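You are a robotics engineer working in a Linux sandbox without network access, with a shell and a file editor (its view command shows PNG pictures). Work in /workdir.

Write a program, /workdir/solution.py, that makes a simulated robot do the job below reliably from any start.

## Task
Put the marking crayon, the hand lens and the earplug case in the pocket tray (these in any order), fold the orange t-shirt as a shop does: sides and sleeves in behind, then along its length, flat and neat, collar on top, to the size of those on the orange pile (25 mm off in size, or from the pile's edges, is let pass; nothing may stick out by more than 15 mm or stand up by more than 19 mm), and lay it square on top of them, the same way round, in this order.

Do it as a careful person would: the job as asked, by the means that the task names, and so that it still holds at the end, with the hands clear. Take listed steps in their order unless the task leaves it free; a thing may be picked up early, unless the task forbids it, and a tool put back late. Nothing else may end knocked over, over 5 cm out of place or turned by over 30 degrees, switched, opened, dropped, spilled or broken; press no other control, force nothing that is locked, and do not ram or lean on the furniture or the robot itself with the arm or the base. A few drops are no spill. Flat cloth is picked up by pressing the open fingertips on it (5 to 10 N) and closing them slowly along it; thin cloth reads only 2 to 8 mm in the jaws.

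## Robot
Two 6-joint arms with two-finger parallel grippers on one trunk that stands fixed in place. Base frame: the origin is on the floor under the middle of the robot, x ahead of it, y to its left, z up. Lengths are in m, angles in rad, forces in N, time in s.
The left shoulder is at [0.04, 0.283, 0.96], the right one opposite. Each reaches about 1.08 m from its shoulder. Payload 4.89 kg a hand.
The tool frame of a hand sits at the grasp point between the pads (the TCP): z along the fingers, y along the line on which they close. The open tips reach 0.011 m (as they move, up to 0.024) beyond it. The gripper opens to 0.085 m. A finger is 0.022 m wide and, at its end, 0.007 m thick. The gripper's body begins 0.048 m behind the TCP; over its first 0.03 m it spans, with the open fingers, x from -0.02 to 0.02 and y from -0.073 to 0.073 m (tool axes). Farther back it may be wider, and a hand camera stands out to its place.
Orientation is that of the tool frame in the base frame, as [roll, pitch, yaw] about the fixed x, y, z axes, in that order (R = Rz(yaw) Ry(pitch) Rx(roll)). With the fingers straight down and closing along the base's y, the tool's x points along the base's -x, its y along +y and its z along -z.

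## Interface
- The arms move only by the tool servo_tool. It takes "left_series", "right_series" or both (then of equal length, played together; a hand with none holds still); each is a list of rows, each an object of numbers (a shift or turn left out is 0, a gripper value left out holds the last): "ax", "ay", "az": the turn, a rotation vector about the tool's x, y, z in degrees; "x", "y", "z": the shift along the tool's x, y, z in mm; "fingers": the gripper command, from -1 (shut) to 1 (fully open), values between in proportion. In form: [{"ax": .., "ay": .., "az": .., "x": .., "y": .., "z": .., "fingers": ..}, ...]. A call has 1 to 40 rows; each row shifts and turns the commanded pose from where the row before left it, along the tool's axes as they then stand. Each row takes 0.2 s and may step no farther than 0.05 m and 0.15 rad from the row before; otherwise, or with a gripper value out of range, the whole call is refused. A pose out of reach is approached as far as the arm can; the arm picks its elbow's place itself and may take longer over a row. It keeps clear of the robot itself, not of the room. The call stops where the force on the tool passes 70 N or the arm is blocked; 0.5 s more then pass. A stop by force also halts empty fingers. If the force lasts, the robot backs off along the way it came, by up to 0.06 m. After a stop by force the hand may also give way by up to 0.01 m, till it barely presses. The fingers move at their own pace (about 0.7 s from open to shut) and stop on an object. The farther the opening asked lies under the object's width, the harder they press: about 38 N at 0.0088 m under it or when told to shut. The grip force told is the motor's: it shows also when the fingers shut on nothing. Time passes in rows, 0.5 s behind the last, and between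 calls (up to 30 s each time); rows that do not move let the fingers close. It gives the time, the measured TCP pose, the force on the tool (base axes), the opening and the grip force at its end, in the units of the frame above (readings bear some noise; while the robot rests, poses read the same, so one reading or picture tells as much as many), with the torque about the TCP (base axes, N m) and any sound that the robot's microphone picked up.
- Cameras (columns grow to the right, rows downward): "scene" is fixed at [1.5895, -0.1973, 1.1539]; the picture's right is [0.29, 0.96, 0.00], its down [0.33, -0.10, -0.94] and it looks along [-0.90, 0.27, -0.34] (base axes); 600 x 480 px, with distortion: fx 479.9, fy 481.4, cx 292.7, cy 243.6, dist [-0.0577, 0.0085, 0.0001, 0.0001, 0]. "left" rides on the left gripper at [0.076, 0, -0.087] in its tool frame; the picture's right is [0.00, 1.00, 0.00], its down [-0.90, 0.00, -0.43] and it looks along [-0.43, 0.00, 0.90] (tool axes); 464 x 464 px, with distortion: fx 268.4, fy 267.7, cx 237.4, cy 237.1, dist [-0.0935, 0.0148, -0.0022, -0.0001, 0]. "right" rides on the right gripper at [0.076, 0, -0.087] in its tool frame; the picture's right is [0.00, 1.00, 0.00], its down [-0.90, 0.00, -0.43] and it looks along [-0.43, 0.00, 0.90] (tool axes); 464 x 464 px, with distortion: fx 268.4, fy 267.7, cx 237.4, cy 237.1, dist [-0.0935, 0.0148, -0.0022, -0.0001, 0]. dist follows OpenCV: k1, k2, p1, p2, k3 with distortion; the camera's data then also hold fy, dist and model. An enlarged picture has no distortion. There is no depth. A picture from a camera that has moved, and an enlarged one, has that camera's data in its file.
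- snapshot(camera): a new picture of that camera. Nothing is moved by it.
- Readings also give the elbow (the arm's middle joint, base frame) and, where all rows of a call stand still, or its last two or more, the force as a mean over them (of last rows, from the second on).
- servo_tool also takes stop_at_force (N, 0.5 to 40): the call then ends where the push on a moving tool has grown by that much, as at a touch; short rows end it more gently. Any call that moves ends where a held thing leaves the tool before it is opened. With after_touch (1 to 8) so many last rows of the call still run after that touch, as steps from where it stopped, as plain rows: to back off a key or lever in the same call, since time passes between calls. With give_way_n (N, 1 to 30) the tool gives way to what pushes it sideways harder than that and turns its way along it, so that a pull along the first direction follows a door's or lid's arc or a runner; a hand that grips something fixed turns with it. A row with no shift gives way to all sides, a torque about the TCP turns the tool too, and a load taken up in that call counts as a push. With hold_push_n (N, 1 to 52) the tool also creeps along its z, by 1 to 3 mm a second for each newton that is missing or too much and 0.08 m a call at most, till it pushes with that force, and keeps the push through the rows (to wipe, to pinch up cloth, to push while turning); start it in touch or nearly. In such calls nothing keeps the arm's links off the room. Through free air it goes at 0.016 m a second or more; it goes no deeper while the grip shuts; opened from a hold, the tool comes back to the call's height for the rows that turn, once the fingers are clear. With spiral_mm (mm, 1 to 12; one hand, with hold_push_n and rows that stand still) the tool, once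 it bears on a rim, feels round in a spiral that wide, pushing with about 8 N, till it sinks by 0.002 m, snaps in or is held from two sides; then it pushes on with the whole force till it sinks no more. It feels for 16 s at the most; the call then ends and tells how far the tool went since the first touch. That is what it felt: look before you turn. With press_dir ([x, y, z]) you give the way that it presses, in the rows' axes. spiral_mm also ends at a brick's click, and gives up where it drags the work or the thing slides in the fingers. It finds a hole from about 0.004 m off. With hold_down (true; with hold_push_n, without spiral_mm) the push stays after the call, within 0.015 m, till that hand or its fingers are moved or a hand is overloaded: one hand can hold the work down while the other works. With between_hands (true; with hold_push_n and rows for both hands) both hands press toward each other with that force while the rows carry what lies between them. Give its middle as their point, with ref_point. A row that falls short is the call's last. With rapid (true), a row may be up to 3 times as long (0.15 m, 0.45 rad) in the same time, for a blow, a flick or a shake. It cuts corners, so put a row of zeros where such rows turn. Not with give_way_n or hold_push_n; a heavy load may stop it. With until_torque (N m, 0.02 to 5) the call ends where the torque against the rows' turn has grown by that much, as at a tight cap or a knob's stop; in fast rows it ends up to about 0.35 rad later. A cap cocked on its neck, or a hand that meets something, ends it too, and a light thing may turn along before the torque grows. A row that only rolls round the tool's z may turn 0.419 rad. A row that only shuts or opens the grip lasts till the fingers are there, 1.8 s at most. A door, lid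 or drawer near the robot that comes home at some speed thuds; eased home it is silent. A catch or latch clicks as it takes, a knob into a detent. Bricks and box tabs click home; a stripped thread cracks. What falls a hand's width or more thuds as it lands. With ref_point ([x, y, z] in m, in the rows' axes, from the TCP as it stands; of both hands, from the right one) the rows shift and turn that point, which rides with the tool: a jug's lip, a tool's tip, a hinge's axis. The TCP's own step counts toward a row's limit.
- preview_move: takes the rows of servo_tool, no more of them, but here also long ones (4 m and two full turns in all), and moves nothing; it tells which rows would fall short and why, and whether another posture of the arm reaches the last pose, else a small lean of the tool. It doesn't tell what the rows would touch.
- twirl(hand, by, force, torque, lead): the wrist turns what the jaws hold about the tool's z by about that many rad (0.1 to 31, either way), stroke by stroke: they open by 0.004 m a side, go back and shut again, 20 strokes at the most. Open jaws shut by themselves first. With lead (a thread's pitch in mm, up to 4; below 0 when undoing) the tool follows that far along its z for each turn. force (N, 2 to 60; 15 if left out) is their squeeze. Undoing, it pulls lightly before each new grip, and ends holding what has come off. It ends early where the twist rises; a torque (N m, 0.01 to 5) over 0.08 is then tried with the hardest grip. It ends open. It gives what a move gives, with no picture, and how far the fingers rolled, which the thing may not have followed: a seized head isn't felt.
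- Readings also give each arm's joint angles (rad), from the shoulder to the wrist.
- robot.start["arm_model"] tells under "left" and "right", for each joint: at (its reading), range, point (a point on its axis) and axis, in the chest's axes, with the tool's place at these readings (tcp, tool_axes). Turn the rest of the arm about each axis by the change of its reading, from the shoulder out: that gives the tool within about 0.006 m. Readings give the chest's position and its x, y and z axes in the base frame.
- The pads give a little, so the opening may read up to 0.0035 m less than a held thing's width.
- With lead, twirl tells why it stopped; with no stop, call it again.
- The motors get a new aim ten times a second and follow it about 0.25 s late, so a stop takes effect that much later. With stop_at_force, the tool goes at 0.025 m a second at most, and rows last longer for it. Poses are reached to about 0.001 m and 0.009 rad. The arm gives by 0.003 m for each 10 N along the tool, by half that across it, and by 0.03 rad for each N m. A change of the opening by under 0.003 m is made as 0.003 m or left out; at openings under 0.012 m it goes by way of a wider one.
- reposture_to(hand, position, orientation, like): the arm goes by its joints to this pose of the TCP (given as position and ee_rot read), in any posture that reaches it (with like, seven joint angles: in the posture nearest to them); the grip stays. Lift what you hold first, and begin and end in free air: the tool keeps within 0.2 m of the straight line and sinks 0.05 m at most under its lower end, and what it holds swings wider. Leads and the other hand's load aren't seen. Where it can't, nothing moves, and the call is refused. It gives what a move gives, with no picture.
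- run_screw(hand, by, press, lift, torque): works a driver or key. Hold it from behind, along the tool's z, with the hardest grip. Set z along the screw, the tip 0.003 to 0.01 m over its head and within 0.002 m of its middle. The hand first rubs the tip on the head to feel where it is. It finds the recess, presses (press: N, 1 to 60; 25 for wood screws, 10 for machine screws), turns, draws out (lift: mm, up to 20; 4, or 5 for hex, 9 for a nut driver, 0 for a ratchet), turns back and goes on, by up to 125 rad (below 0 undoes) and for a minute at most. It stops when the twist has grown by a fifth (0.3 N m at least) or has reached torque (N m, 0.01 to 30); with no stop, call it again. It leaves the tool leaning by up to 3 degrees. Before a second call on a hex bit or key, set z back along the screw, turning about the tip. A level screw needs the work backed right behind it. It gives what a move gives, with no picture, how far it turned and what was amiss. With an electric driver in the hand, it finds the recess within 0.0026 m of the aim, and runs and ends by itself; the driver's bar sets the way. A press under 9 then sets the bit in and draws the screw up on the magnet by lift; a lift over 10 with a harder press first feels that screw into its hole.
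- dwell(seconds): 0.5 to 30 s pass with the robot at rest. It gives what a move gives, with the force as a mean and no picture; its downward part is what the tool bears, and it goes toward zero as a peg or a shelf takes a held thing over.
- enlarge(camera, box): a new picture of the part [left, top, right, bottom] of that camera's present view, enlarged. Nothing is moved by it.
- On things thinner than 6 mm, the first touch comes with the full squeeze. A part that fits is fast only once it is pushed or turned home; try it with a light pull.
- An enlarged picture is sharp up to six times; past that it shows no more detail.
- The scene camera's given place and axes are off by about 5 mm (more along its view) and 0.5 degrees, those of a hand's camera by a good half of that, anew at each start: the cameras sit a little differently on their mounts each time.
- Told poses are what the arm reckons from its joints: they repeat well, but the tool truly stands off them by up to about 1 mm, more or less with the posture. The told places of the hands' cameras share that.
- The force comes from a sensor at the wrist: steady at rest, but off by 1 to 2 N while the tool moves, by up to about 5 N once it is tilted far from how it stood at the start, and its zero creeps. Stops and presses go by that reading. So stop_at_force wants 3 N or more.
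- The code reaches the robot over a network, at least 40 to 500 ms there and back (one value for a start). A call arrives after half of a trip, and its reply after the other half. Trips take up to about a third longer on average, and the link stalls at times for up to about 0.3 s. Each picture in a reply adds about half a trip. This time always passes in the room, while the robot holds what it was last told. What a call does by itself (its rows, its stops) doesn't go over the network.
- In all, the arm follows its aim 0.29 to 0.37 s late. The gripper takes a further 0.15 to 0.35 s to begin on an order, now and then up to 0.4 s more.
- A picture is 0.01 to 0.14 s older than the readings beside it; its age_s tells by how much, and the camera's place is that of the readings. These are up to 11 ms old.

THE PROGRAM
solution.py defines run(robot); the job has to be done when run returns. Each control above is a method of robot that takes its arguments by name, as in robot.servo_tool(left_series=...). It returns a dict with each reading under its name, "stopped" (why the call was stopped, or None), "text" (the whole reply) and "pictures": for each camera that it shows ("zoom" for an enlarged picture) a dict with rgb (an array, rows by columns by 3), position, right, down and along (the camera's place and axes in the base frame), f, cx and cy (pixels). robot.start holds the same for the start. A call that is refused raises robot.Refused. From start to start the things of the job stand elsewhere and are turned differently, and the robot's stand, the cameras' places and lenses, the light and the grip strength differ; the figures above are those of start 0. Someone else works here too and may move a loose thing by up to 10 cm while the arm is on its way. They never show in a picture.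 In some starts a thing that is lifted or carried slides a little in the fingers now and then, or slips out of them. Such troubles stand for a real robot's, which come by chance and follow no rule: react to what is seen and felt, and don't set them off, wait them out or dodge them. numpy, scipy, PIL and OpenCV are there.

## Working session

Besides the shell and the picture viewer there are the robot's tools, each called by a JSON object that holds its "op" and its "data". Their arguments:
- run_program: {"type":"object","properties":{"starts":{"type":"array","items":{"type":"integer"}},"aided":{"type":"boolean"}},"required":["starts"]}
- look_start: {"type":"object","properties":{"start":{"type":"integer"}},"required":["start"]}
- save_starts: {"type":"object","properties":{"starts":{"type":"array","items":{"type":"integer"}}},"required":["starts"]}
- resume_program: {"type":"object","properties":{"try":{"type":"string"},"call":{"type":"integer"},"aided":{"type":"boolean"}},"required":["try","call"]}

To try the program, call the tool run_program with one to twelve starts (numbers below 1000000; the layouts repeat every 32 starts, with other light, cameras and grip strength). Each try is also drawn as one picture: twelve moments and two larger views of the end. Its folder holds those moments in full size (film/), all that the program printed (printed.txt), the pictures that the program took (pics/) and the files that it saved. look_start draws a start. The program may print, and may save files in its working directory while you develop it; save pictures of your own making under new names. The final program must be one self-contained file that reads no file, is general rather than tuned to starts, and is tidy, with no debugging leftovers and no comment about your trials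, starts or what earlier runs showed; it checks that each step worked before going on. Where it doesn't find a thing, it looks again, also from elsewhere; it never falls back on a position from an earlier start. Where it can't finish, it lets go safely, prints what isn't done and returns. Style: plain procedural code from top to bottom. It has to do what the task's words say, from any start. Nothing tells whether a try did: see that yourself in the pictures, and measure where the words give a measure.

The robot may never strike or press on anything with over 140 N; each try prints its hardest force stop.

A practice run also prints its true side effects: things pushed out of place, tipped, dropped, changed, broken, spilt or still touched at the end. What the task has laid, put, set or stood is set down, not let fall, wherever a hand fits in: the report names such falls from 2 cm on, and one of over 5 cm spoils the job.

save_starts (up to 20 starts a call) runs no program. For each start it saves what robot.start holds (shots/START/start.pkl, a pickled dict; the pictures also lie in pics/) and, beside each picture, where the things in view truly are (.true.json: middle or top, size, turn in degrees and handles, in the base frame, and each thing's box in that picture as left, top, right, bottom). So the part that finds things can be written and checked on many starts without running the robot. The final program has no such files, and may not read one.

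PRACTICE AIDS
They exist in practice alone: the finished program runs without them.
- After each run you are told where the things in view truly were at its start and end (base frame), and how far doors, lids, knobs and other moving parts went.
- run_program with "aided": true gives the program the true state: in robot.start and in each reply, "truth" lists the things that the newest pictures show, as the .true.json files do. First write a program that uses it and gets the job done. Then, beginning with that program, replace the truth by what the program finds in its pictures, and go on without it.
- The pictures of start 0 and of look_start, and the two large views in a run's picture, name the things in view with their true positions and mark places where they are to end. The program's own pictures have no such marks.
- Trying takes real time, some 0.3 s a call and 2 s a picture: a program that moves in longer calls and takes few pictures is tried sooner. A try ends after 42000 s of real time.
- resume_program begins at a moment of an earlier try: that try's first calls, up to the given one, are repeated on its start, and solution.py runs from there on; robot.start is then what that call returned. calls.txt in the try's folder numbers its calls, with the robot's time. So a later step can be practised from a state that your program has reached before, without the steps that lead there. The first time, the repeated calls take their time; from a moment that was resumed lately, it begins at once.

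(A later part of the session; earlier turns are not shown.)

```bash
cd /workdir; cat src/a_base.py src/b_vision.py
```

```text
import cv2
import numpy as np
from scipy import ndimage, stats
from scipy.spatial.transform import Rotation
import os, pickle, time  #DBG

# A hand's pose is [x, y, z, yaw, lean_x, lean_y] in m and degrees: the fingers point down, are
# turned by yaw (0: closing along y, camera toward the robot) and then lean toward (lean_x, lean_y).

TABLE = 0.74
TRAY_HEIGHT = 0.03
PILE_HEIGHT = 0.039
SHIRT_LENGTH = 0.69
PRINT_WIDTH = 0.186
PRINT_TO_SHOULDER = 0.205
ITEMS = {"marking crayon": (0.09, 0.018), "earplug case": (0.055, 0.038), "hand lens": (0.055, 0.025)}
HANDS = ("left", "right")
SIDE = {"left": 1, "right": -1}
DOWN = np.diag([-1.0, 1.0, -1.0])
FULL_GAP = 0.085
OTHER = {"left": "right", "right": "left"}
OTHER_VIEWS = ((0.0, 0.0), (0.06, -0.15), (0.06, 0.15), (-0.04, -0.25), (-0.04, 0.25))
GIVE = np.array([0.00015, 0.00015, 0.0003])

state = {}
V = {}  #DBG


class Trouble(Exception):
    """A step cannot be finished."""

def log(*a):  #DBG
    with open("log.txt", "a") as f:  #DBG
        print("[%.0f|%.1f]" % (time.time() - state["t0"], state["reply"]["time"]), *[np.round(v, 3) if isinstance(v, (np.ndarray, float)) else v for v in a], file=f)  #DBG
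def st():  #DBG
    r = state["reply"]  #DBG
    return " | ".join("%s %s F%s g%.1f/%.0f" % (h[0], np.round(r[h + "_position"], 3), r[h + "_wrist_force"], r[h + "_finger_gap"] * 1000, r[h + "_grip_force"]) for h in HANDS)  #DBG
def shirt_truth():  #DBG
    for t in state.get("truth") or []:  #DBG
        if t["name"] == "orange t-shirt":  #DBG
            return t  #DBG
def film(tag):  #DBG
    state["tag"] = tag; picture("scene"); t = shirt_truth()  #DBG
    log(tag, st(), *([t.get(k) for k in ("own_corners", "neck", "top_z")] if t else []))  #DBG

# ---------------------------------------------------------------- geometry


def unit(degrees):
    return np.array([np.cos(np.radians(degrees)), np.sin(np.radians(degrees))])


def heading(v):
    return float(np.degrees(np.arctan2(v[1], v[0])))


def turned(v, degrees):
    c, s = unit(degrees)
    return np.asarray(v, float) @ np.array([[c, s], [-s, c]])


def wrap(angle, period=360):
    return (angle + period / 2) % period - period / 2


def make_pose(xy, z, yaw=0.0, lean=(0.0, 0.0)):
    return np.array([xy[0], xy[1], z, yaw, lean[0], lean[1]], float)


def at_height(pose, z):
    return np.r_[pose[:2], z, pose[3:]]


def swing(lean):
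    return cv2.Rodrigues(np.radians([lean[1], -lean[0], 0.0]))[0]


def axes_of(pose):
    c, s = unit(pose[3])
    return swing(pose[4:]) @ np.array([[c, -s, 0], [s, c, 0], [0, 0, 1]]) @ DOWN


def pose_of(position, axes):
    z = axes[:, 2]
    lean = np.degrees(np.arccos(np.clip(-z[2], -1, 1))) * unit(heading(z))
    return np.r_[position, heading((swing(lean).T @ axes @ DOWN)[:, 0]), lean]


def tip_length(gap):
    """How far the fingertips stand out beyond the TCP at this opening."""
    return float(np.interp(gap, [0.02, 0.04, 0.06, 0.085], [0.0236, 0.0219, 0.0184, 0.0104]))


def reachable(hand, pose, spare=0.004):
    """Whether the arm reaches the pose, with its wrist and camera clear of the table."""
    axes = axes_of(pose)
    base = np.array([0.06, 0.42 * SIDE[hand], 0.96])
    offset = -0.133 * SIDE[hand]
    wrist = pose[:3] - 0.242 * axes[:, 2] - base
    radius = np.hypot(wrist[0], wrist[1])
    if radius < 0.2:
        return False
    across = np.r_[unit(heading(wrist) - np.degrees(np.arcsin(offset / radius)) + 90), 0]
    outward = np.cross(axes[:, 2], across)
    outward /= np.linalg.norm(outward)
    forearm_end = wrist - offset * across - 0.1 * outward
    camera = pose[:3] + axes @ [0.076, 0, -0.087]
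    return bool(np.linalg.norm(forearm_end) < 0.816 - spare
                and outward @ axes[:, 0] < 0.965
                and base[2] + forearm_end[2] > TABLE + 0.115
                and camera[2] > TABLE + 0.055)


def outward_of(hand, xy):
    """The heading in which a lean gains the hand most reach at this spot."""
    return heading(np.asarray(xy) - [0.06, 0.29 * SIDE[hand]])


def leaned(hand, pose):
    """The pose with the least extra lean that brings it within reach."""
    options = (pose + np.r_[0, 0, 0, 0, extra * unit(outward_of(hand, pose[:2]))] for extra in range(0, 50, 2))
    return next((option for option in options if reachable(hand, option)), pose)


def tips_at(hand, xy, height, yaw, lean=(0.0, 0.0), gap=0.0, toward=None, most=74):
    """The pose with the fingertips at this height over a spot, leaning on as far as reach demands, or None."""
    toward = outward_of(hand, xy) if toward is None else toward
    for extra in range(0, most + 1, 2):
        pose = make_pose(xy, TABLE + height, yaw, np.asarray(lean) + extra * unit(toward))
        axes = axes_of(pose)
        pose[:3] -= tip_length(gap) * axes[:, 2]
        pose[2] += 0.011 * abs(axes[2, 0]) + (gap / 2 + 0.007) * abs(axes[2, 1])
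        if reachable(hand, pose):
            return pose
    return None


def level_tips(hand, xy, height, yaw, gap, lean=(0.0, 0.0), most=36):
    """As tips_at, but leaning on only square to the jaws, so that neither fingertip rises over the other."""
    toward = yaw if unit(yaw) @ unit(outward_of(hand, xy)) > 0 else yaw + 180
    return tips_at(hand, xy, height, yaw, lean, gap, toward, most)


def raised(pose, by):
    return at_height(pose, pose[2] + by)


def shifted(pose, step, up=0.0):
    return pose + np.r_[step, up, 0, 0, 0]


# ---------------------------------------------------------------- motion


def reading(hand, name):
    return np.array(state["reply"][hand + "_" + name], float)


def measured(hand):
    axes = Rotation.from_euler("xyz", reading(hand, "ee_rot")).as_matrix()
    return pose_of(reading(hand, "position"), axes)


def where(hand):
    """The pose that the hand was last sent to."""
    return state["aim"][hand].copy()


def finger_value(gap):
    return float(np.clip(2 * gap / FULL_GAP - 1, -1, 1))


def play(tracks, gaps=None, **options):
    """Runs one pose a row for each hand in tracks; gaps gives the opening of each row or of all."""
    count = len(next(iter(tracks.values())))
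    for first in range(0, count, 40):
        series = {}
        for hand, track in tracks.items():
            before, rows = state["aim"][hand], []
            gap = (gaps or {}).get(hand)
            for i, pose in enumerate(track[first:first + 40], first):
                axes = axes_of(before)
                shift = axes.T @ (pose[:3] - before[:3]) * 1000
                turn = Rotation.from_matrix(axes.T @ axes_of(pose)).as_rotvec(degrees=True)
                row = {k: round(float(v), 4) for k, v in zip(("x", "y", "z", "ax", "ay", "az"), np.r_[shift, turn])}
                if gap is not None:
                    state["gap"][hand] = gap[i] if np.ndim(gap) else gap
                    row["fingers"] = finger_value(state["gap"][hand])
                rows.append(row)
                before = pose
            series[hand + "_series"] = rows
            state["aim"][hand] = np.array(before, float)
        reply = state["reply"] = state["robot"].servo_tool(**series, **options)
        stopped = reply["stopped"]
        for hand in tracks:
            aim, now = state["aim"][hand], measured(hand)
            axes = axes_of(now)
            now[:3] -= axes @ (GIVE * (axes.T @ reading(hand, "wrist_force")))
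            now[3] = aim[3] + wrap(now[3] - aim[3])
            miss = now[:2] - aim[:2] if "hold_push_n" in options else now[:3] - aim[:3]
            if not stopped and np.linalg.norm(miss) > 0.012:
                stopped = "the %s hand fell short" % hand
                log("SHORT", hand, aim, now, reply["text"][:200].replace("\n", " "))  #DBG
            state["aim"][hand] = now
        if stopped:
            if "as much as was asked" not in stopped: log("STOP", stopped[:120], st())  #DBG
            return stopped
    return None


def move(ways, step=0.048, gaps=None, **options):
    """Moves each hand through its list of poses, the hands together. Returns why it stopped, or None."""
    turn = 20 if options.get("rapid") else 8
    tracks = {hand: [] for hand in ways}
    now = {hand: where(hand) for hand in ways}
    for goals in zip(*ways.values()):
        change = {hand: np.asarray(goal, float) - now[hand] for hand, goal in zip(ways, goals)}
        count = max(max(np.linalg.norm(d[:3]) / step, np.linalg.norm(d[3:]) / turn) for d in change.values())
        count = max(1, int(np.ceil(count)))
        for hand in ways:
            tracks[hand] += [now[hand] + change[hand] * (i + 1) / count for i in range(count)]
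            now[hand] = tracks[hand][-1]
    return play(tracks, gaps, **options)


def travel(goals, gaps=None, clear=0.885):
    """Takes empty hands to their goals by way of a clear height."""
    if any(goal is None for goal in goals.values()):
        raise Trouble("a place is out of reach")
    for rapid in (True, False, False):
        ways = {hand: [] for hand in goals}
        if any(where(hand)[2] < clear - 0.03 for hand in goals):
            for hand in goals:
                ways[hand] += [leaned(hand, at_height(where(hand), max(where(hand)[2], clear)))]
        for hand, goal in goals.items():
            ways[hand] = 2 * ways[hand] + [goal if goal[2] >= clear else leaned(hand, at_height(goal, clear))]
        stopped = move(ways, 0.11 if rapid else 0.048, gaps, rapid=rapid)
        if not stopped and any(goal[2] < clear for goal in goals.values()):
            stopped = move({hand: [goal] for hand, goal in goals.items()}, 0.025)
        if not stopped:
            return
        move({hand: [raised(where(hand), 0.03) - [0.03, 0, 0, 0, 0, 0]] for hand in goals})
    raise Trouble("the hands cannot get to their places")


def set_gaps(gaps):
    return play({hand: [where(hand)] for hand in gaps}, gaps)


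def gap_of(hand):
    return float(reading(hand, "finger_gap"))


def grips_something(hand):
    return gap_of(hand) > 0.0012 and state["gap"][hand] < gap_of(hand) - 0.001


def parking(hand):
    return make_pose((0.5, 0.6 * SIDE[hand]), 1.08)



# ---------------------------------------------------------------- vision


def picture(camera):
    reply = state["robot"].snapshot(camera=camera)
    state["truth"] = reply.get("truth"); state["n"] = state.get("n", 0) + 1  #DBG
    pickle.dump((dict(reply["pictures"][camera], camera=camera), reply.get("truth")), open("p%03d_%s_%s.pkl" % (state["n"], state.get("tag", ""), camera), "wb"))  #DBG
    return reply["pictures"][camera]


def look_down(hand, y, x=0.66):
    return leaned(hand, make_pose((x, y), 1.22, 0, (12, 0)))


def look_round(shift=(0.0, 0.0), apart=0.25):
    """A picture from each hand, from high over the table."""
    travel({hand: look_down(hand, state["middle"] + apart * SIDE[hand] + shift[1], 0.66 + shift[0]) for hand in HANDS},
           {hand: FULL_GAP for hand in HANDS})
    return [picture(hand) for hand in HANDS]


def project(pic, points):
    """Pixels of base-frame points, and their undistorted directions in the picture."""
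    d = np.asarray(points, float) - pic["position"]
    depth = np.maximum(d @ pic["along"], 1e-3)
    x, y = d @ pic["right"] / depth, d @ pic["down"] / depth
    k1, k2, p1, p2, k3 = pic["dist"]
    r2 = np.minimum(x * x + y * y, 2.5)
    gain = 1 + r2 * (k1 + r2 * (k2 + r2 * k3))
    u = x * gain + 2 * p1 * x * y + p2 * (r2 + 2 * x * x)
    v = y * gain + p1 * (r2 + 2 * y * y) + 2 * p2 * x * y
    return pic["cx"] + pic["f"] * u, pic["cy"] + pic["fy"] * v, x, y


def top_view(pics, height, box=(0.46, 1.22, -1.0, 0.9), res=0.002):
    """Hands' pictures laid on one level over the table (rows along x, columns along y), the table made white.

    Each spot is taken from the nearest camera that sees it.
    """
    x, y = np.meshgrid(np.arange(box[0], box[1], res), np.arange(box[2], box[3], res), indexing="ij")
    spots = np.stack([x, y, np.full_like(x, TABLE + height)], -1)
    rgb, eye = np.zeros(spots.shape, np.float32), np.full(spots.shape, 9.0, np.float32)
    for pic in pics:
        u, v, right, down = project(pic, spots)
        rows, columns = pic["rgb"].shape[:2]
        clear_of_fingers = (down < 0.125) | ((np.abs(right) < 0.24) & (down < 0.5))
        use = (u > 1) & (u < columns - 2) & (v > 1) & (v < rows - 2) & clear_of_fingers
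        use &= np.abs(y - pic["position"][1]) < np.abs(y - eye[..., 1])
        laid = cv2.remap(pic["rgb"], np.float32(np.clip(u, -9, 9999)), np.float32(np.clip(v, -9, 9999)), cv2.INTER_LINEAR)
        pixels = pic["rgb"][:rows * 3 // 5:3, ::3].reshape(-1, 3).astype(np.float32)
        grey = pixels[(np.ptp(pixels, axis=1) < 0.22 * pixels.max(1)) & (pixels.max(1) > 70)]
        white = np.percentile(grey, 65, axis=0) if len(grey) > 100 else np.full(3, 160.0)
        rgb[use], eye[use] = laid[use] / white, pic["position"]
    hue, saturation, value = cv2.split(cv2.cvtColor(rgb, cv2.COLOR_RGB2HSV))
    return dict(rgb=rgb, hue=hue, saturation=saturation, value=value, seen=eye[..., 2] < 9, eye=eye,
                x=x, y=y, xy=spots[..., :2], height=height, res=res)


def box_round(xy, reach):
    return xy[0] - reach, xy[0] + reach, xy[1] - reach, xy[1] + reach


def disc(view, diameter):
    n = int(diameter / view["res"]) | 1
    return cv2.getStructuringElement(cv2.MORPH_ELLIPSE, (n, n))


def opened(view, mask, diameter):
    return cv2.morphologyEx(mask.astype(np.uint8), cv2.MORPH_OPEN, disc(view, diameter)) > 0


def closed(view, mask, diameter):
    return cv2.morphologyEx(mask.astype(np.uint8), cv2.MORPH_CLOSE, disc(view, diameter)) > 0


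def grown(view, mask, margin):
    return cv2.dilate(mask.astype(np.uint8), disc(view, 2 * margin)) > 0


def coloured(view, name):
    low, high, saturation = dict(orange=(3, 36, 0.42), yellow=(37, 64, 0.45), green=(85, 170, 0.14),
                                 blue=(200, 240, 0.36), purple=(242, 352, 0.2))[name]
    return (view["hue"] > low) & (view["hue"] < high) & (view["saturation"] > saturation) & (view["value"] > 0.14)


def blobs(view, mask, least_area):
    """The connected parts of a mask with their holes filled, the largest first."""
    outlines = cv2.findContours(mask.astype(np.uint8), cv2.RETR_EXTERNAL, cv2.CHAIN_APPROX_SIMPLE)[0]
    return [cv2.drawContours(np.zeros(mask.shape, np.uint8), [outline], -1, 1, cv2.FILLED) > 0
            for outline in sorted(outlines, key=cv2.contourArea, reverse=True)
            if cv2.contourArea(outline) * view["res"] ** 2 >= least_area]


def area_of(view, mask):
    return mask.sum() * view["res"] ** 2


def rectangle(points):
    """The least rectangle round the points; its heading is that of the long side."""
    centre, (a, b), angle = cv2.minAreaRect((points * 1000).astype(np.float32))
    if a < b:
        a, b, angle = b, a, angle + 90
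    return dict(centre=np.array(centre) / 1000, length=a / 1000, width=b / 1000, heading=wrap(angle, 180))


def inside(rect, points, margin=0.0):
    local = turned(np.asarray(points) - rect["centre"], -rect["heading"])
    return (np.abs(local[..., 0]) < rect["length"] / 2 + margin) & (np.abs(local[..., 1]) < rect["width"] / 2 + margin)


def spot_of(rect, along, across=0.0):
    return rect["centre"] + turned([along, across], rect["heading"])


def corners_of(rect):
    return np.array([spot_of(rect, a * rect["length"] / 2, b * rect["width"] / 2) for a in (-1, 1) for b in (-1, 1)])


def hidden_by(view, rect, height, margin):
    """The part of a view that shows a block of this outline and height."""
    eye = view["eye"]
    scale = (eye[..., 2:] - TABLE - height) / (eye[..., 2:] - TABLE - view["height"])
    return inside(rect, view["xy"], margin) | inside(rect, eye[..., :2] + (view["xy"] - eye[..., :2]) * scale, margin)


def wholly_seen(view, mask):
    return not (grown(view, mask, 0.006) & ~view["seen"]).any()


def edge_line(points, outward, low, high):
    """The outline's edge on one side, between two places along it: the heading of its normal and its offset."""
    local = turned(points, -outward)
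    places = np.arange(low, high, 0.01)
    far = np.array([local[np.abs(local[:, 1] - place) < 0.005, 0].max(initial=-9) for place in places])
    if (far > -9).sum() < 5:
        raise Trouble("an edge of the shirt cannot be made out")
    slope, offset = stats.theilslopes(far[far > -9], places[far > -9], method="joint")[:2]
    return outward - np.degrees(np.arctan(slope)), offset / np.hypot(1, slope)


def ends_of(points, normal, offset, inset):
    """The two spots of a line that lie just inside the outline, from right to left as seen along its normal."""
    local = turned(points, -normal)
    along = local[np.abs(local[:, 0] - offset) < 0.008, 1]
    if len(along) == 0:
        raise Trouble("a fold line misses the shirt")
    return turned([offset, along.min() + inset], normal), turned([offset, along.max() - inset], normal)


def find_table_edge(pics):
    """The x of the table's near edge: the sharp line along y that all pictures have at the same place."""
    scores = []
    for pic in pics:
        view = top_view([pic], 0.0)
        grey = cv2.blur(view["rgb"].mean(2), (21, 1))
        step = np.abs(grey[3:] - grey[:-3])
        fair = ndimage.minimum_filter(view["seen"] & (view["saturation"] < 0.2), (9, 21))[2:-1]
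        sharp = step - ndimage.median_filter(step, (15, 1))
        scores.append((np.minimum(sharp, 0.03) * fair).sum(1) / np.maximum(fair.sum(1), 150))
    score = np.min([ndimage.maximum_filter1d(s, 7) for s in scores], 0) + 0.2 * np.mean(scores, 0)
    x = view["x"][2:-1, 0]
    return float(x[np.argmax(np.where(x < 0.8, score, -1))])


def find_table_end(pic, start, side):
    """The y at which the table's top ends, on going outward from start to the left (1) or right (-1)."""
    view = top_view([pic], 0.0, (state["edge"] + 0.03, state["edge"] + 0.45, start - 0.4, start + 0.4))
    colour = cv2.blur(view["rgb"], (1, 21))
    step = np.abs(colour[:, 3:] - colour[:, :-3]).max(2)
    fair = ndimage.minimum_filter(view["seen"], (21, 9))[:, 2:-1]
    sharp = np.median(np.where(fair, step - ndimage.median_filter(step, (1, 15)), 1), 0)
    beyond = (view["y"][0, 2:-1] - start) * side
    return start + side * beyond[(beyond > 0) & (sharp > 0.02)].min(initial=0.35)


def find_tray(pic):
    view = top_view([pic], TRAY_HEIGHT - 0.004)
    for blob in blobs(view, opened(view, closed(view, coloured(view, "blue"), 0.008), 0.004), 0.012):
        rect = rectangle(view["xy"][blob])
        if 0.19 < rect["length"] < 0.26 and 0.115 < rect["width"] < 0.18 and wholly_seen(view, blob):
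            return rect
    return None


def find_pile(pic, near=None, beside=None):
    """The outline of the pile of folded shirts; it is to cover the spot near, and the outline beside is no part of it."""
    view = top_view([pic], state["pile_height"] - 0.007, (0.36, 1.26, -1.1, 0.5))
    mask = coloured(view, "orange") & ~(inside(beside, view["xy"], 0.012) if beside else np.False_)
    for blob in blobs(view, opened(view, mask, 0.006), 0.06):
        rect = rectangle(view["xy"][blob])
        full = area_of(view, blob) > 0.78 * rect["length"] * rect["width"]
        if (full and rect["length"] < min(0.45, 1.55 * rect["width"]) and wholly_seen(view, blob)
                and (near is None or inside(rect, near))):
            return rect
    return None


def find_shirt(pics, height=0.006):
    """The loose shirt: the points that it covers, and those of the print on its chest."""
    view = top_view(pics, height)
    free = ~hidden_by(view, state["pile"], PILE_HEIGHT, 0.008)
    cloth = closed(view, (coloured(view, "orange") | coloured(view, "purple")) & free, 0.008)
    found = blobs(view, opened(view, cloth, 0.006), 0.02)
    cv2.imwrite(state.get("tag", "") + ".png", np.clip(view["rgb"][..., ::-1] * 170, 0, 255).astype(np.uint8))  #DBG
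    if not found:
        return None
    red, blue = view["rgb"][..., 0], view["rgb"][..., 2]
    printed = (red < 1.5 * blue) & ~grown(view, ~found[0], 0.008)
    ink = blobs(view, closed(view, opened(view, printed, 0.006), 0.03), 0.001)
    return dict(points=view["xy"][found[0]], area=area_of(view, found[0]), ink=view["xy"][ink[0]] if ink else None)


def bare_slopes(view, allowed):
    """The slopes of brightness along x and y on the bare table, and on whatever without colour lies on the cloth."""
    cloth = coloured(view, "orange")
    others = np.any([coloured(view, name) for name in ("yellow", "green", "blue", "purple")], 0)
    others = grown(view, closed(view, opened(view, others, 0.007), 0.03) | ~view["seen"], 0.007)
    on_cloth = grown(view, opened(view, ndimage.binary_fill_holes(cloth) & ~cloth, 0.014), 0.004)
    bare = allowed & ~others & (on_cloth | ~grown(view, closed(view, opened(view, cloth, 0.007), 0.012), 0.007))
    grey = cv2.GaussianBlur(np.minimum(view["rgb"].mean(2), 1.3), (0, 0), 0.0012 / view["res"])
    return [slope * bare / view["res"] for slope in np.gradient(grey)]


def find_lens(view, allowed):
    """The middle and heading of the hand lens: the spot with sharp edges in all directions, fitted with its outline."""
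    gx, gy = bare_slopes(view, allowed & (view["x"] > state["edge"] + 0.01))
    xx, xy, yy = [cv2.GaussianBlur(product, (0, 0), 0.011 / view["res"]) for product in (gx * gx, gx * gy, gy * gy)]
    score = ((xx + yy) / 2 - np.hypot((xx - yy) / 2, xy)) * allowed
    state["score"] = max(score.max(), 0) ** 0.5  #DBG
    if score.max() < 24 ** 2:
        return None
    outline = [(np.array([-0.016, 0]) + 0.0115 * unit(normal), normal) for normal in range(60, 301, 30)]
    outline += [((along, 0.0105 * side), 90) for along in np.linspace(0.002, 0.024, 5) for side in (1, -1)]
    outline += [((0.027, across), 0) for across in (-0.006, 0, 0.006)]
    steps = np.arange(-0.024, 0.0241, 0.0015)
    middles = view["xy"].reshape(-1, 2)[np.argmax(score)] + np.stack(np.meshgrid(steps, steps), -1).reshape(-1, 2)

    def edge(angle, point, normal):
        index = (middles + turned(point, angle) - view["xy"][0, 0]).T / view["res"]
        slope = np.array([ndimage.map_coordinates(g, index, order=1) for g in (gx, gy)])
        return np.sqrt(np.abs(unit(angle + normal) @ slope))

    fits = {angle: sum(edge(angle, *mark) for mark in outline) for angle in range(0, 360, 4)}
    angle = max(fits, key=lambda angle: fits[angle].max())
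    return middles[np.argmax(fits[angle])], wrap(angle, 180)


def find_item(view, name, allowed):
    """The outline of a small item among the allowed spots of a view, or None."""
    length, width = ITEMS[name]
    if name == "hand lens":
        lens = find_lens(view, allowed)
        return lens and dict(centre=lens[0], heading=lens[1], length=length, width=width)
    mask = coloured(view, "green" if name == "earplug case" else "yellow") & allowed
    for blob in blobs(view, grown(view, mask, 0.004), 0.3 * length * width):
        rect = rectangle(view["xy"][blob & mask])
        if 0.45 * length < rect["length"] < 1.5 * length and rect["width"] > width - 0.011:
            return dict(rect, length=length, width=width)
    return None


def items_in_tray(view):
    """The names of the small things in the tray. The lens shows on its blue floor as a patch of steel and black."""
    tray, names = state["tray"], []
    patch = inside(tray, view["xy"], -0.018) & ((view["saturation"] < 0.24) | (view["value"] < 0.25))
    for name in ("marking crayon", "earplug case"):
        item = find_item(view, name, inside(tray, view["xy"], 0.05))
        if item and inside(tray, item["centre"], -0.01):
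            names.append(name)
            patch &= ~inside(item, view["xy"], 0.007)
    if 0.0004 < area_of(view, opened(view, patch, 0.006)) < 0.0025:
        names.append("hand lens")
    return names
```

```bash
cd /workdir; cat src/c_items.py src/e_run.py src/x_resume.py
```

```text
# ---------------------------------------------------------------- the small things


def find_places():
    """Finds the table's edge, the tray and the pile."""
    state.update(middle=-0.05, tray=None, pile=None, pile_height=PILE_HEIGHT)
    for shift in OTHER_VIEWS:
        pics = look_round(shift, 0.36)
        if shift == OTHER_VIEWS[0]:
            state["edge"] = find_table_edge(pics)
        note_places(pics)
        if state["tray"] and state["pile"]:
            state["ends"] = (find_table_end(pics[1], corners_of(state["pile"])[:, 1].min() - 0.01, -1),
                             find_table_end(pics[0], corners_of(state["tray"])[:, 1].max() + 0.01, 1))
            state["middle"] = state["tray"]["centre"][1] - 0.43
            state["size"] = state["pile"]["length"], min(state["pile"]["width"], 0.775 * state["pile"]["length"])
            log("places", state["edge"], state["tray"], state["pile"])  #DBG
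            return
    raise Trouble("the tray or the pile cannot be found")


def note_places(pics):
    """Takes the places of tray and pile from a look round. Tells whether the tray is in view."""
    tray = find_tray(pics[0])
    state["tray"] = tray or state["tray"]
    state["pile"] = find_pile(pics[1]) or state["pile"]
    return tray is not None


def on_table(view):
    return ((view["x"] > state["edge"] + 0.004) & (view["y"] > state["pile"]["centre"][1] - 0.18)
            & (view["y"] < state["tray"]["centre"][1] + 0.16))


def clutter_in(view, item, others):
    """What a finger must not land on beside an item."""
    mask = coloured(view, "orange") | (coloured(view, "blue") & inside(state["tray"], view["xy"], 0.01))
    for other in others:
        mask |= inside(other, view["xy"], 0.002)
    return mask & ~inside(item, view["xy"], 0.003)


def grip_for(hand, item, view, others):
    """How the hand can take an item with both fingers clear of everything else, or None."""
    clutter = view["xy"][clutter_in(view, item, others)]
    options = [(0.0, 0, item["width"])]
    if item["length"] < 0.06:
        options.append((0.0, 90, item["length"]))
    options += [(share * item["length"], 0, item["width"]) for share in (0.16, -0.16, 0.3, -0.3)]
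    for room in (0.022, 0.014):
        for along, turn, width in options:
            spot, yaw = spot_of(item, along), wrap(item["heading"] + turn, 180)
            fingers = dict(centre=spot, heading=yaw, length=0.022, width=width + room + 0.014)
            if inside(fingers, clutter, 0.003).sum() * view["res"] ** 2 < 1e-5:
                pose = level_tips(hand, spot, 0.004, yaw, width, most=22 if hand == "left" else 34)
                if pose is not None:
                    return dict(pose=pose, width=width, gap=width + room, item=item)
    return None


def holds(hand, grip):
    return abs(gap_of(hand) - grip["width"]) < 0.4 * grip["width"] and reading(hand, "grip_force") > 5


def pick_up(hand, name, grip, others):
    """Looks at the item from close by and takes it. Returns the grip, or None."""
    travel({OTHER[hand]: parking(OTHER[hand])})
    for _ in range(3):
        travel({hand: leaned(hand, raised(grip["pose"], 0.095))}, {hand: FULL_GAP})
        before = grip["item"]["centre"]
        view = top_view([picture(hand)], 0.011, box_round(before, 0.15), 0.001)
        near = np.linalg.norm(view["xy"] - before, axis=2) < (0.055 if name == "hand lens" else 0.2)
        item = find_item(view, name, on_table(view) & near)
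        grip = item and grip_for(hand, item, view, others)
        log("close", hand, name, item, grip and grip["pose"])  #DBG
        if not grip:
            return None
        if np.linalg.norm(item["centre"] - before) < 0.025:
            break
    pose = grip["pose"]
    stopped = (move({hand: [leaned(hand, raised(pose, 0.06)), raised(pose, 0.026)]}, 0.03, {hand: grip["gap"]})
               or move({hand: [pose]}, 0.005, stop_at_force=6))
    if stopped and where(hand)[2] > pose[2] + 0.005:
        if not lies_on_cloth(view, item):
            return None
        move({hand: [raised(where(hand), 0.005)]})
    set_gaps({hand: grip["width"] - 0.009})
    if holds(hand, grip):
        move({hand: [raised(where(hand), 0.015)]})
    log("picked", st())  #DBG
    if holds(hand, grip):
        return grip
    set_gaps({hand: FULL_GAP})
    return None


def lies_on_cloth(view, item):
    rim = inside(item, view["xy"], 0.02) & ~inside(item, view["xy"], 0.006) & view["seen"]
    return rim.any() and coloured(view, "orange")[rim].mean() > 0.7


def placing_pose(hand, grip, centre, direction, floor):
    """The pose that lays the held item at a spot, its length along the given heading."""
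    pose, item = grip["pose"], grip["item"]
    turn = wrap(direction - item["heading"], 180)
    for turn in sorted((turn, turn - 180, turn + 180), key=lambda t: abs(pose[3] + t)):
        xy = centre + turned(pose[:2] - item["centre"], turn)
        place = make_pose(xy, pose[2] + floor, pose[3] + turn, turned(pose[4:], turn))
        if abs(place[3]) <= 125 and reachable(hand, place):
            return place
    return None


def carry_item(hand, grip, place):
    """Takes the held item, low over the cloth, to above its place. Tells whether it is still held."""
    over = [leaned(hand, at_height(pose, grip["pose"][2] + 0.085)) for pose in (where(hand), place)]
    for _ in range(2):
        if move({hand: over}) and holds(hand, grip):
            over = over[1:]
        else:
            break
    return holds(hand, grip)


def set_down(hand, grip, place):
    if not move({hand: [raised(place, 0.025)]}, 0.03):
        move({hand: [raised(place, -0.002)]}, 0.005, stop_at_force=4)
    log("set down", place[2], st())  #DBG
    set_gaps({hand: grip["width"] + 0.016})
    move({hand: [leaned(hand, raised(where(hand), 0.06))]}, 0.03)


def tray_has_moved(pic):
    tray = state["tray"]
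    view = top_view([pic], TRAY_HEIGHT / 2, box_round(tray["centre"], 0.25))
    blue = opened(view, coloured(view, "blue"), 0.006)
    bare = opened(view, view["seen"] & (view["saturation"] < 0.25) & (view["value"] > 0.6), 0.03)
    wrong = (blue & ~inside(tray, view["xy"], 0.018)) | (bare & inside(tray, view["xy"], -0.018))
    log("tray check", area_of(view, wrong))  #DBG
    return area_of(view, wrong) > 0.0015


def put_in_tray(name, grip):
    slot = 0.062 * (list(ITEMS).index(name) - 1)
    for _ in range(3):
        tray = state["tray"]
        centre = tray["centre"] + slot * unit(tray["heading"])
        for lean in (1.0, 0.5, 0.0):
            place = placing_pose("left", dict(grip, pose=grip["pose"] * [1, 1, 1, 1, lean, lean]), centre, tray["heading"] + 90, 0.004)
            if place is not None:
                break
        else:
            set_down("left", grip, grip["pose"])
            raise Trouble("the tray is out of reach")
        if not carry_item("left", grip, place):
            return
        if not tray_has_moved(picture("left")):
            break
        move({"left": [leaned("left", make_pose(tray["centre"] - [0.06, 0], 1.12, 0, (8, 0)))]})
        state["tray"] = find_tray(picture("left")) or tray
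    set_down("left", grip, place)


def hand_over(grip, view, others):
    """Lays what the right hand holds on a free spot that the left hand reaches."""
    clutter = clutter_in(view, grip["item"], others) | ~view["seen"]
    room = ndimage.distance_transform_edt(~clutter) * view["res"]
    left, right = [np.linalg.norm(view["xy"] - [0.06, 0.42 * SIDE[hand]], axis=2) for hand in HANDS]
    cost = (2 * np.maximum(left - 0.9, 0) + 30 * np.maximum(0.055 - room, 0) + 0.5 * view["y"]
            + 9 * ((view["x"] < state["edge"] + 0.05) | (left > 0.985) | (right > 0.88)))
    spot = view["xy"][np.unravel_index(np.argmin(cost), cost.shape)]
    place = placing_pose("right", grip, spot, outward_of("left", spot), 0.0)
    log("relay", spot, place)  #DBG
    if place is None:
        place = grip["pose"]
    if carry_item("right", grip, place):
        set_down("right", grip, place)


def slide_clear(item, view, others):
    """Slides an item that cannot be gripped where it lies to a freer and nearer spot, with a fingertip on it."""
    hand = "right" if item["centre"][1] < state["middle"] + 0.1 else "left"
    clutter = view["xy"][clutter_in(view, item, others)]

    def merit(step):
        room = [np.linalg.norm(clutter - item["centre"] - share * step, axis=1).min(initial=0.06) for share in (0.4, 1)]
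        spot = item["centre"] + step
        reach = np.linalg.norm(spot - [0.06, 0.42 * SIDE[hand]])
        return sum(room) - max(reach - 0.9, 0) - (spot[0] < state["edge"] + 0.05)

    step = max((0.05 * unit(angle) for angle in range(0, 360, 20)), key=merit)
    start = tips_at(hand, item["centre"], 0.06, wrap(outward_of(hand, item["centre"]), 180))
    log("slide", item, step)  #DBG
    travel({OTHER[hand]: parking(OTHER[hand])})
    travel({hand: start}, {hand: 0.0})
    if move({hand: [raised(start, -0.052)]}, 0.005, stop_at_force=3):
        move({hand: [shifted(where(hand), step)]}, 0.008, hold_push_n=4)


def stow_items():
    """Puts the small things in the tray; what the left hand cannot reach, the right hand brings to it."""
    misses, stowed, last_seen, in_vain = 0, [], {}, []
    for _ in range(22):
        state["tag"] = "I"  #DBG
        pics = look_round(OTHER_VIEWS[misses % len(OTHER_VIEWS)])
        view = top_view(pics, 0.012)
        if note_places(pics):
            stowed = items_in_tray(view)
        if len(stowed) == len(ITEMS):
            return
        area = {name: on_table(view) for name in ITEMS}
        area["hand lens"] &= ~inside(state["tray"], view["xy"], 0.004)
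        for spot in in_vain[-2:]:
            area["hand lens"] &= np.linalg.norm(view["xy"] - spot, axis=2) > 0.045
        found = {name: find_item(view, name, area[name]) for name in ITEMS if name not in stowed}
        loose = {name: item for name, item in found.items() if item and not inside(state["tray"], item["centre"], -0.01)}
        log("items", {n: i and (np.round(i["centre"], 3).tolist(), round(i["heading"])) for n, i in found.items()}, stowed, state.get("score"))  #DBG
        if not loose:
            misses, in_vain = misses + 1, []
            continue
        last_seen.update(loose)
        others = {name: [item for other, item in last_seen.items() if other not in [name] + stowed] for name in loose}
        plans = ((hand, name, grip_for(hand, item, view, others[name])) for hand in HANDS for name, item in loose.items())
        hand, name, grip = next((plan for plan in plans if plan[2]), (None, next(iter(loose)), None))
        if grip:
            grip = pick_up(hand, name, grip, others[name])
        else:
            slide_clear(loose[name], view, others[name])
        if not grip:
            misses += 1
            in_vain += [loose[name]["centre"]] * (name == "hand lens")
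        elif hand == "left":
            put_in_tray(name, grip)
            misses = 0
        else:
            hand_over(grip, view, others[name])
    raise Trouble("not all of the small things could be put in the tray")


# ---------------------------------------------------------------- the job


def check_stack():
    """Looks whether the shirt lies print up, the right way round and within the outline that the bare pile had."""
    below = state["pile"]
    view = top_view([look_over(below["centre"], "right")], state["pile_height"], (0.4, 1.16, -1.0, 0.9))
    cv2.imwrite("E.png", np.clip(view["rgb"][..., ::-1] * 170, 0, 255).astype(np.uint8)); film("E")  #DBG
    cloth = opened(view, coloured(view, "orange"), 0.006)
    outside = area_of(view, cloth & ~inside(below, view["xy"], 0.028))
    printed = view["xy"][coloured(view, "purple") & inside(below, view["xy"])]
    log("stack", outside, len(printed), below)  #DBG
    stereo("S1")  #DBG
    if outside > 0.001 or len(printed) < 200 or (printed.mean(0) - below["centre"]) @ unit(below["heading"]) > 0.03:
        raise Trouble("the shirt does not lie square and face up on the pile")


def stereo(tag):  #DBG
    state["tag"] = tag; c = state["pile"]["centre"]  #DBG
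    for dy in (-0.07, 0.07):  #DBG
        travel({"right": leaned("right", make_pose((min(c[0] - 0.03, 0.84), c[1] + dy), 1.08))}); picture("right")  #DBG
    film(tag)  #DBG
def pat_flat():
    """Pats the stacked shirt down with the fingertips, row by row from its chest to its fold."""
    pile, gap, way = state["pile"], 0.07, []
    stereo("S2")  #DBG
    for row, along in enumerate(V["rows"]):
        for across in ((0.077, -0.077), (-0.045, 0.045))[row % 2]:
            pose = level_tips("right", spot_of(pile, along, across), PILE_HEIGHT + V["pat"], pile["heading"], gap)
            if pose is not None:
                way += [leaned("right", raised(pose, 0.05)), pose, pose, leaned("right", raised(pose, 0.05))]
    travel({"right": way[0] if way else None}, {"right": gap})
    if move({"right": way}, 0.03):
        raise Trouble("the shirt could not be patted flat")
    stereo("S3")  #DBG


def return_pile(home):
    state["tag"] = "F"  #DBG
    look_at_pile(state["pile"]["centre"])
    push_pile(home)
    if np.linalg.norm(state["pile"]["centre"] - home["centre"]) > 0.045:
        raise Trouble("the pile is not back in its place")


def return_tray(home):
    state["tag"] = "F"  #DBG
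    look_at_tray(state["tray"]["centre"])
    slide_tray(home["centre"])
    if np.linalg.norm(state["tray"]["centre"] - home["centre"]) > 0.045:
        raise Trouble("the tray is not back in its place")


def clear_hands():
    travel({hand: parking(hand) for hand in HANDS}, {hand: FULL_GAP for hand in HANDS})


def attempt(step, *arguments):
    """Runs a part of the job. If it cannot be finished, lets go safely and says so."""
    try:
        step(*arguments)
        return True
    except (Trouble, state["robot"].Refused) as trouble:
        print("Not done:", trouble)
        log("FAIL", trouble, st()); film("X")  #DBG
    except Exception:  #DBG
        import traceback; log("FAIL", traceback.format_exc()[-700:], st()); film("X")  #DBG
    if step is not lay_down:
        attempt(lay_down)
    return False


def run(robot):
    state.update(robot=robot, reply=robot.start, gap={hand: FULL_GAP for hand in HANDS})
    state["aim"] = {hand: measured(hand) for hand in HANDS}
    state["t0"] = time.time(); i = int(os.getcwd().split("start")[-1]) // 32 % 12  #DBG
    V.update(cap=4200, dh=(0.015, 0.021)[i % 2], dwipe=0.055, cwipe=(0.02, 0.04)[i // 2 % 2], crise=(0.012, 0.0)[i // 2 % 2], drag=(0.0, 0.025)[i // 3 % 2], pat=(0.005, 0.01, 0.005)[i // 4])  #DBG
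    V["rows"] = (0.05, 0.0, -0.05, -0.1, -0.14) if i < 8 else (0.11, 0.07, 0.03, -0.01, -0.05, -0.08, -0.11, -0.135, -0.155)  #DBG
    log(i, V)  #DBG
    if attempt(find_places):
        attempt(stow_items)
        pile, tray = state["pile"], state["tray"]
        state["tag"] = "R"  #DBG
        stacked = attempt(fold_shirt)
        if stacked:
            state["tag"] = "E"  #DBG
            attempt(check_stack)
        attempt(return_pile, pile)
        if stacked:
            attempt(pat_flat)
        attempt(return_tray, tray)
    attempt(clear_hands)


def stroke_collar():
    pile, gap = state["pile"], 0.07
    for across in V["lanes"]:
        poses = [level_tips("right", spot_of(pile, along, across), PILE_HEIGHT + height, pile["heading"], gap) for along, height in V["stroke"]]
        travel({"right": raised(poses[0], 0.04)}, {"right": gap})
        move({"right": poses}, 0.02); log("stroke", st())
        move({"right": [raised(where("right"), 0.05)]})


def peek(tag):
    state["tag"] = tag; c = state["pile"]["centre"]
    travel({"right": leaned("right", make_pose((c[0] + 0.08, c[1]), 1.05))}); picture("right"); film(tag)


def run(robot):
    state.update(robot=robot, reply=robot.start, gap={hand: 0.0 for hand in HANDS})
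    state["aim"] = {hand: measured(hand) for hand in HANDS}
    state["t0"] = time.time()
    state.update(edge=0.584, pile_height=PILE_HEIGHT + 0.015, size=(0.365, 0.283),
                 pile=dict(centre=np.array([0.69357, -0.3652]), length=0.3628, width=0.2834, heading=0.902))
    pile = state["pile"]
    log("stack", 0, 0, pile)
    let_go(0.05 * unit(pile["heading"]))
    travel({"left": parking("left")}, {"left": FULL_GAP})
    peek("S0")
    for n, h in enumerate((0.035, 0.031, 0.028, 0.025)):
        V.update(lanes=(0.075, -0.075), stroke=((0.055, h), (0.2, h)))
        stroke_collar()
        peek("S%d" % (n + 1))
```

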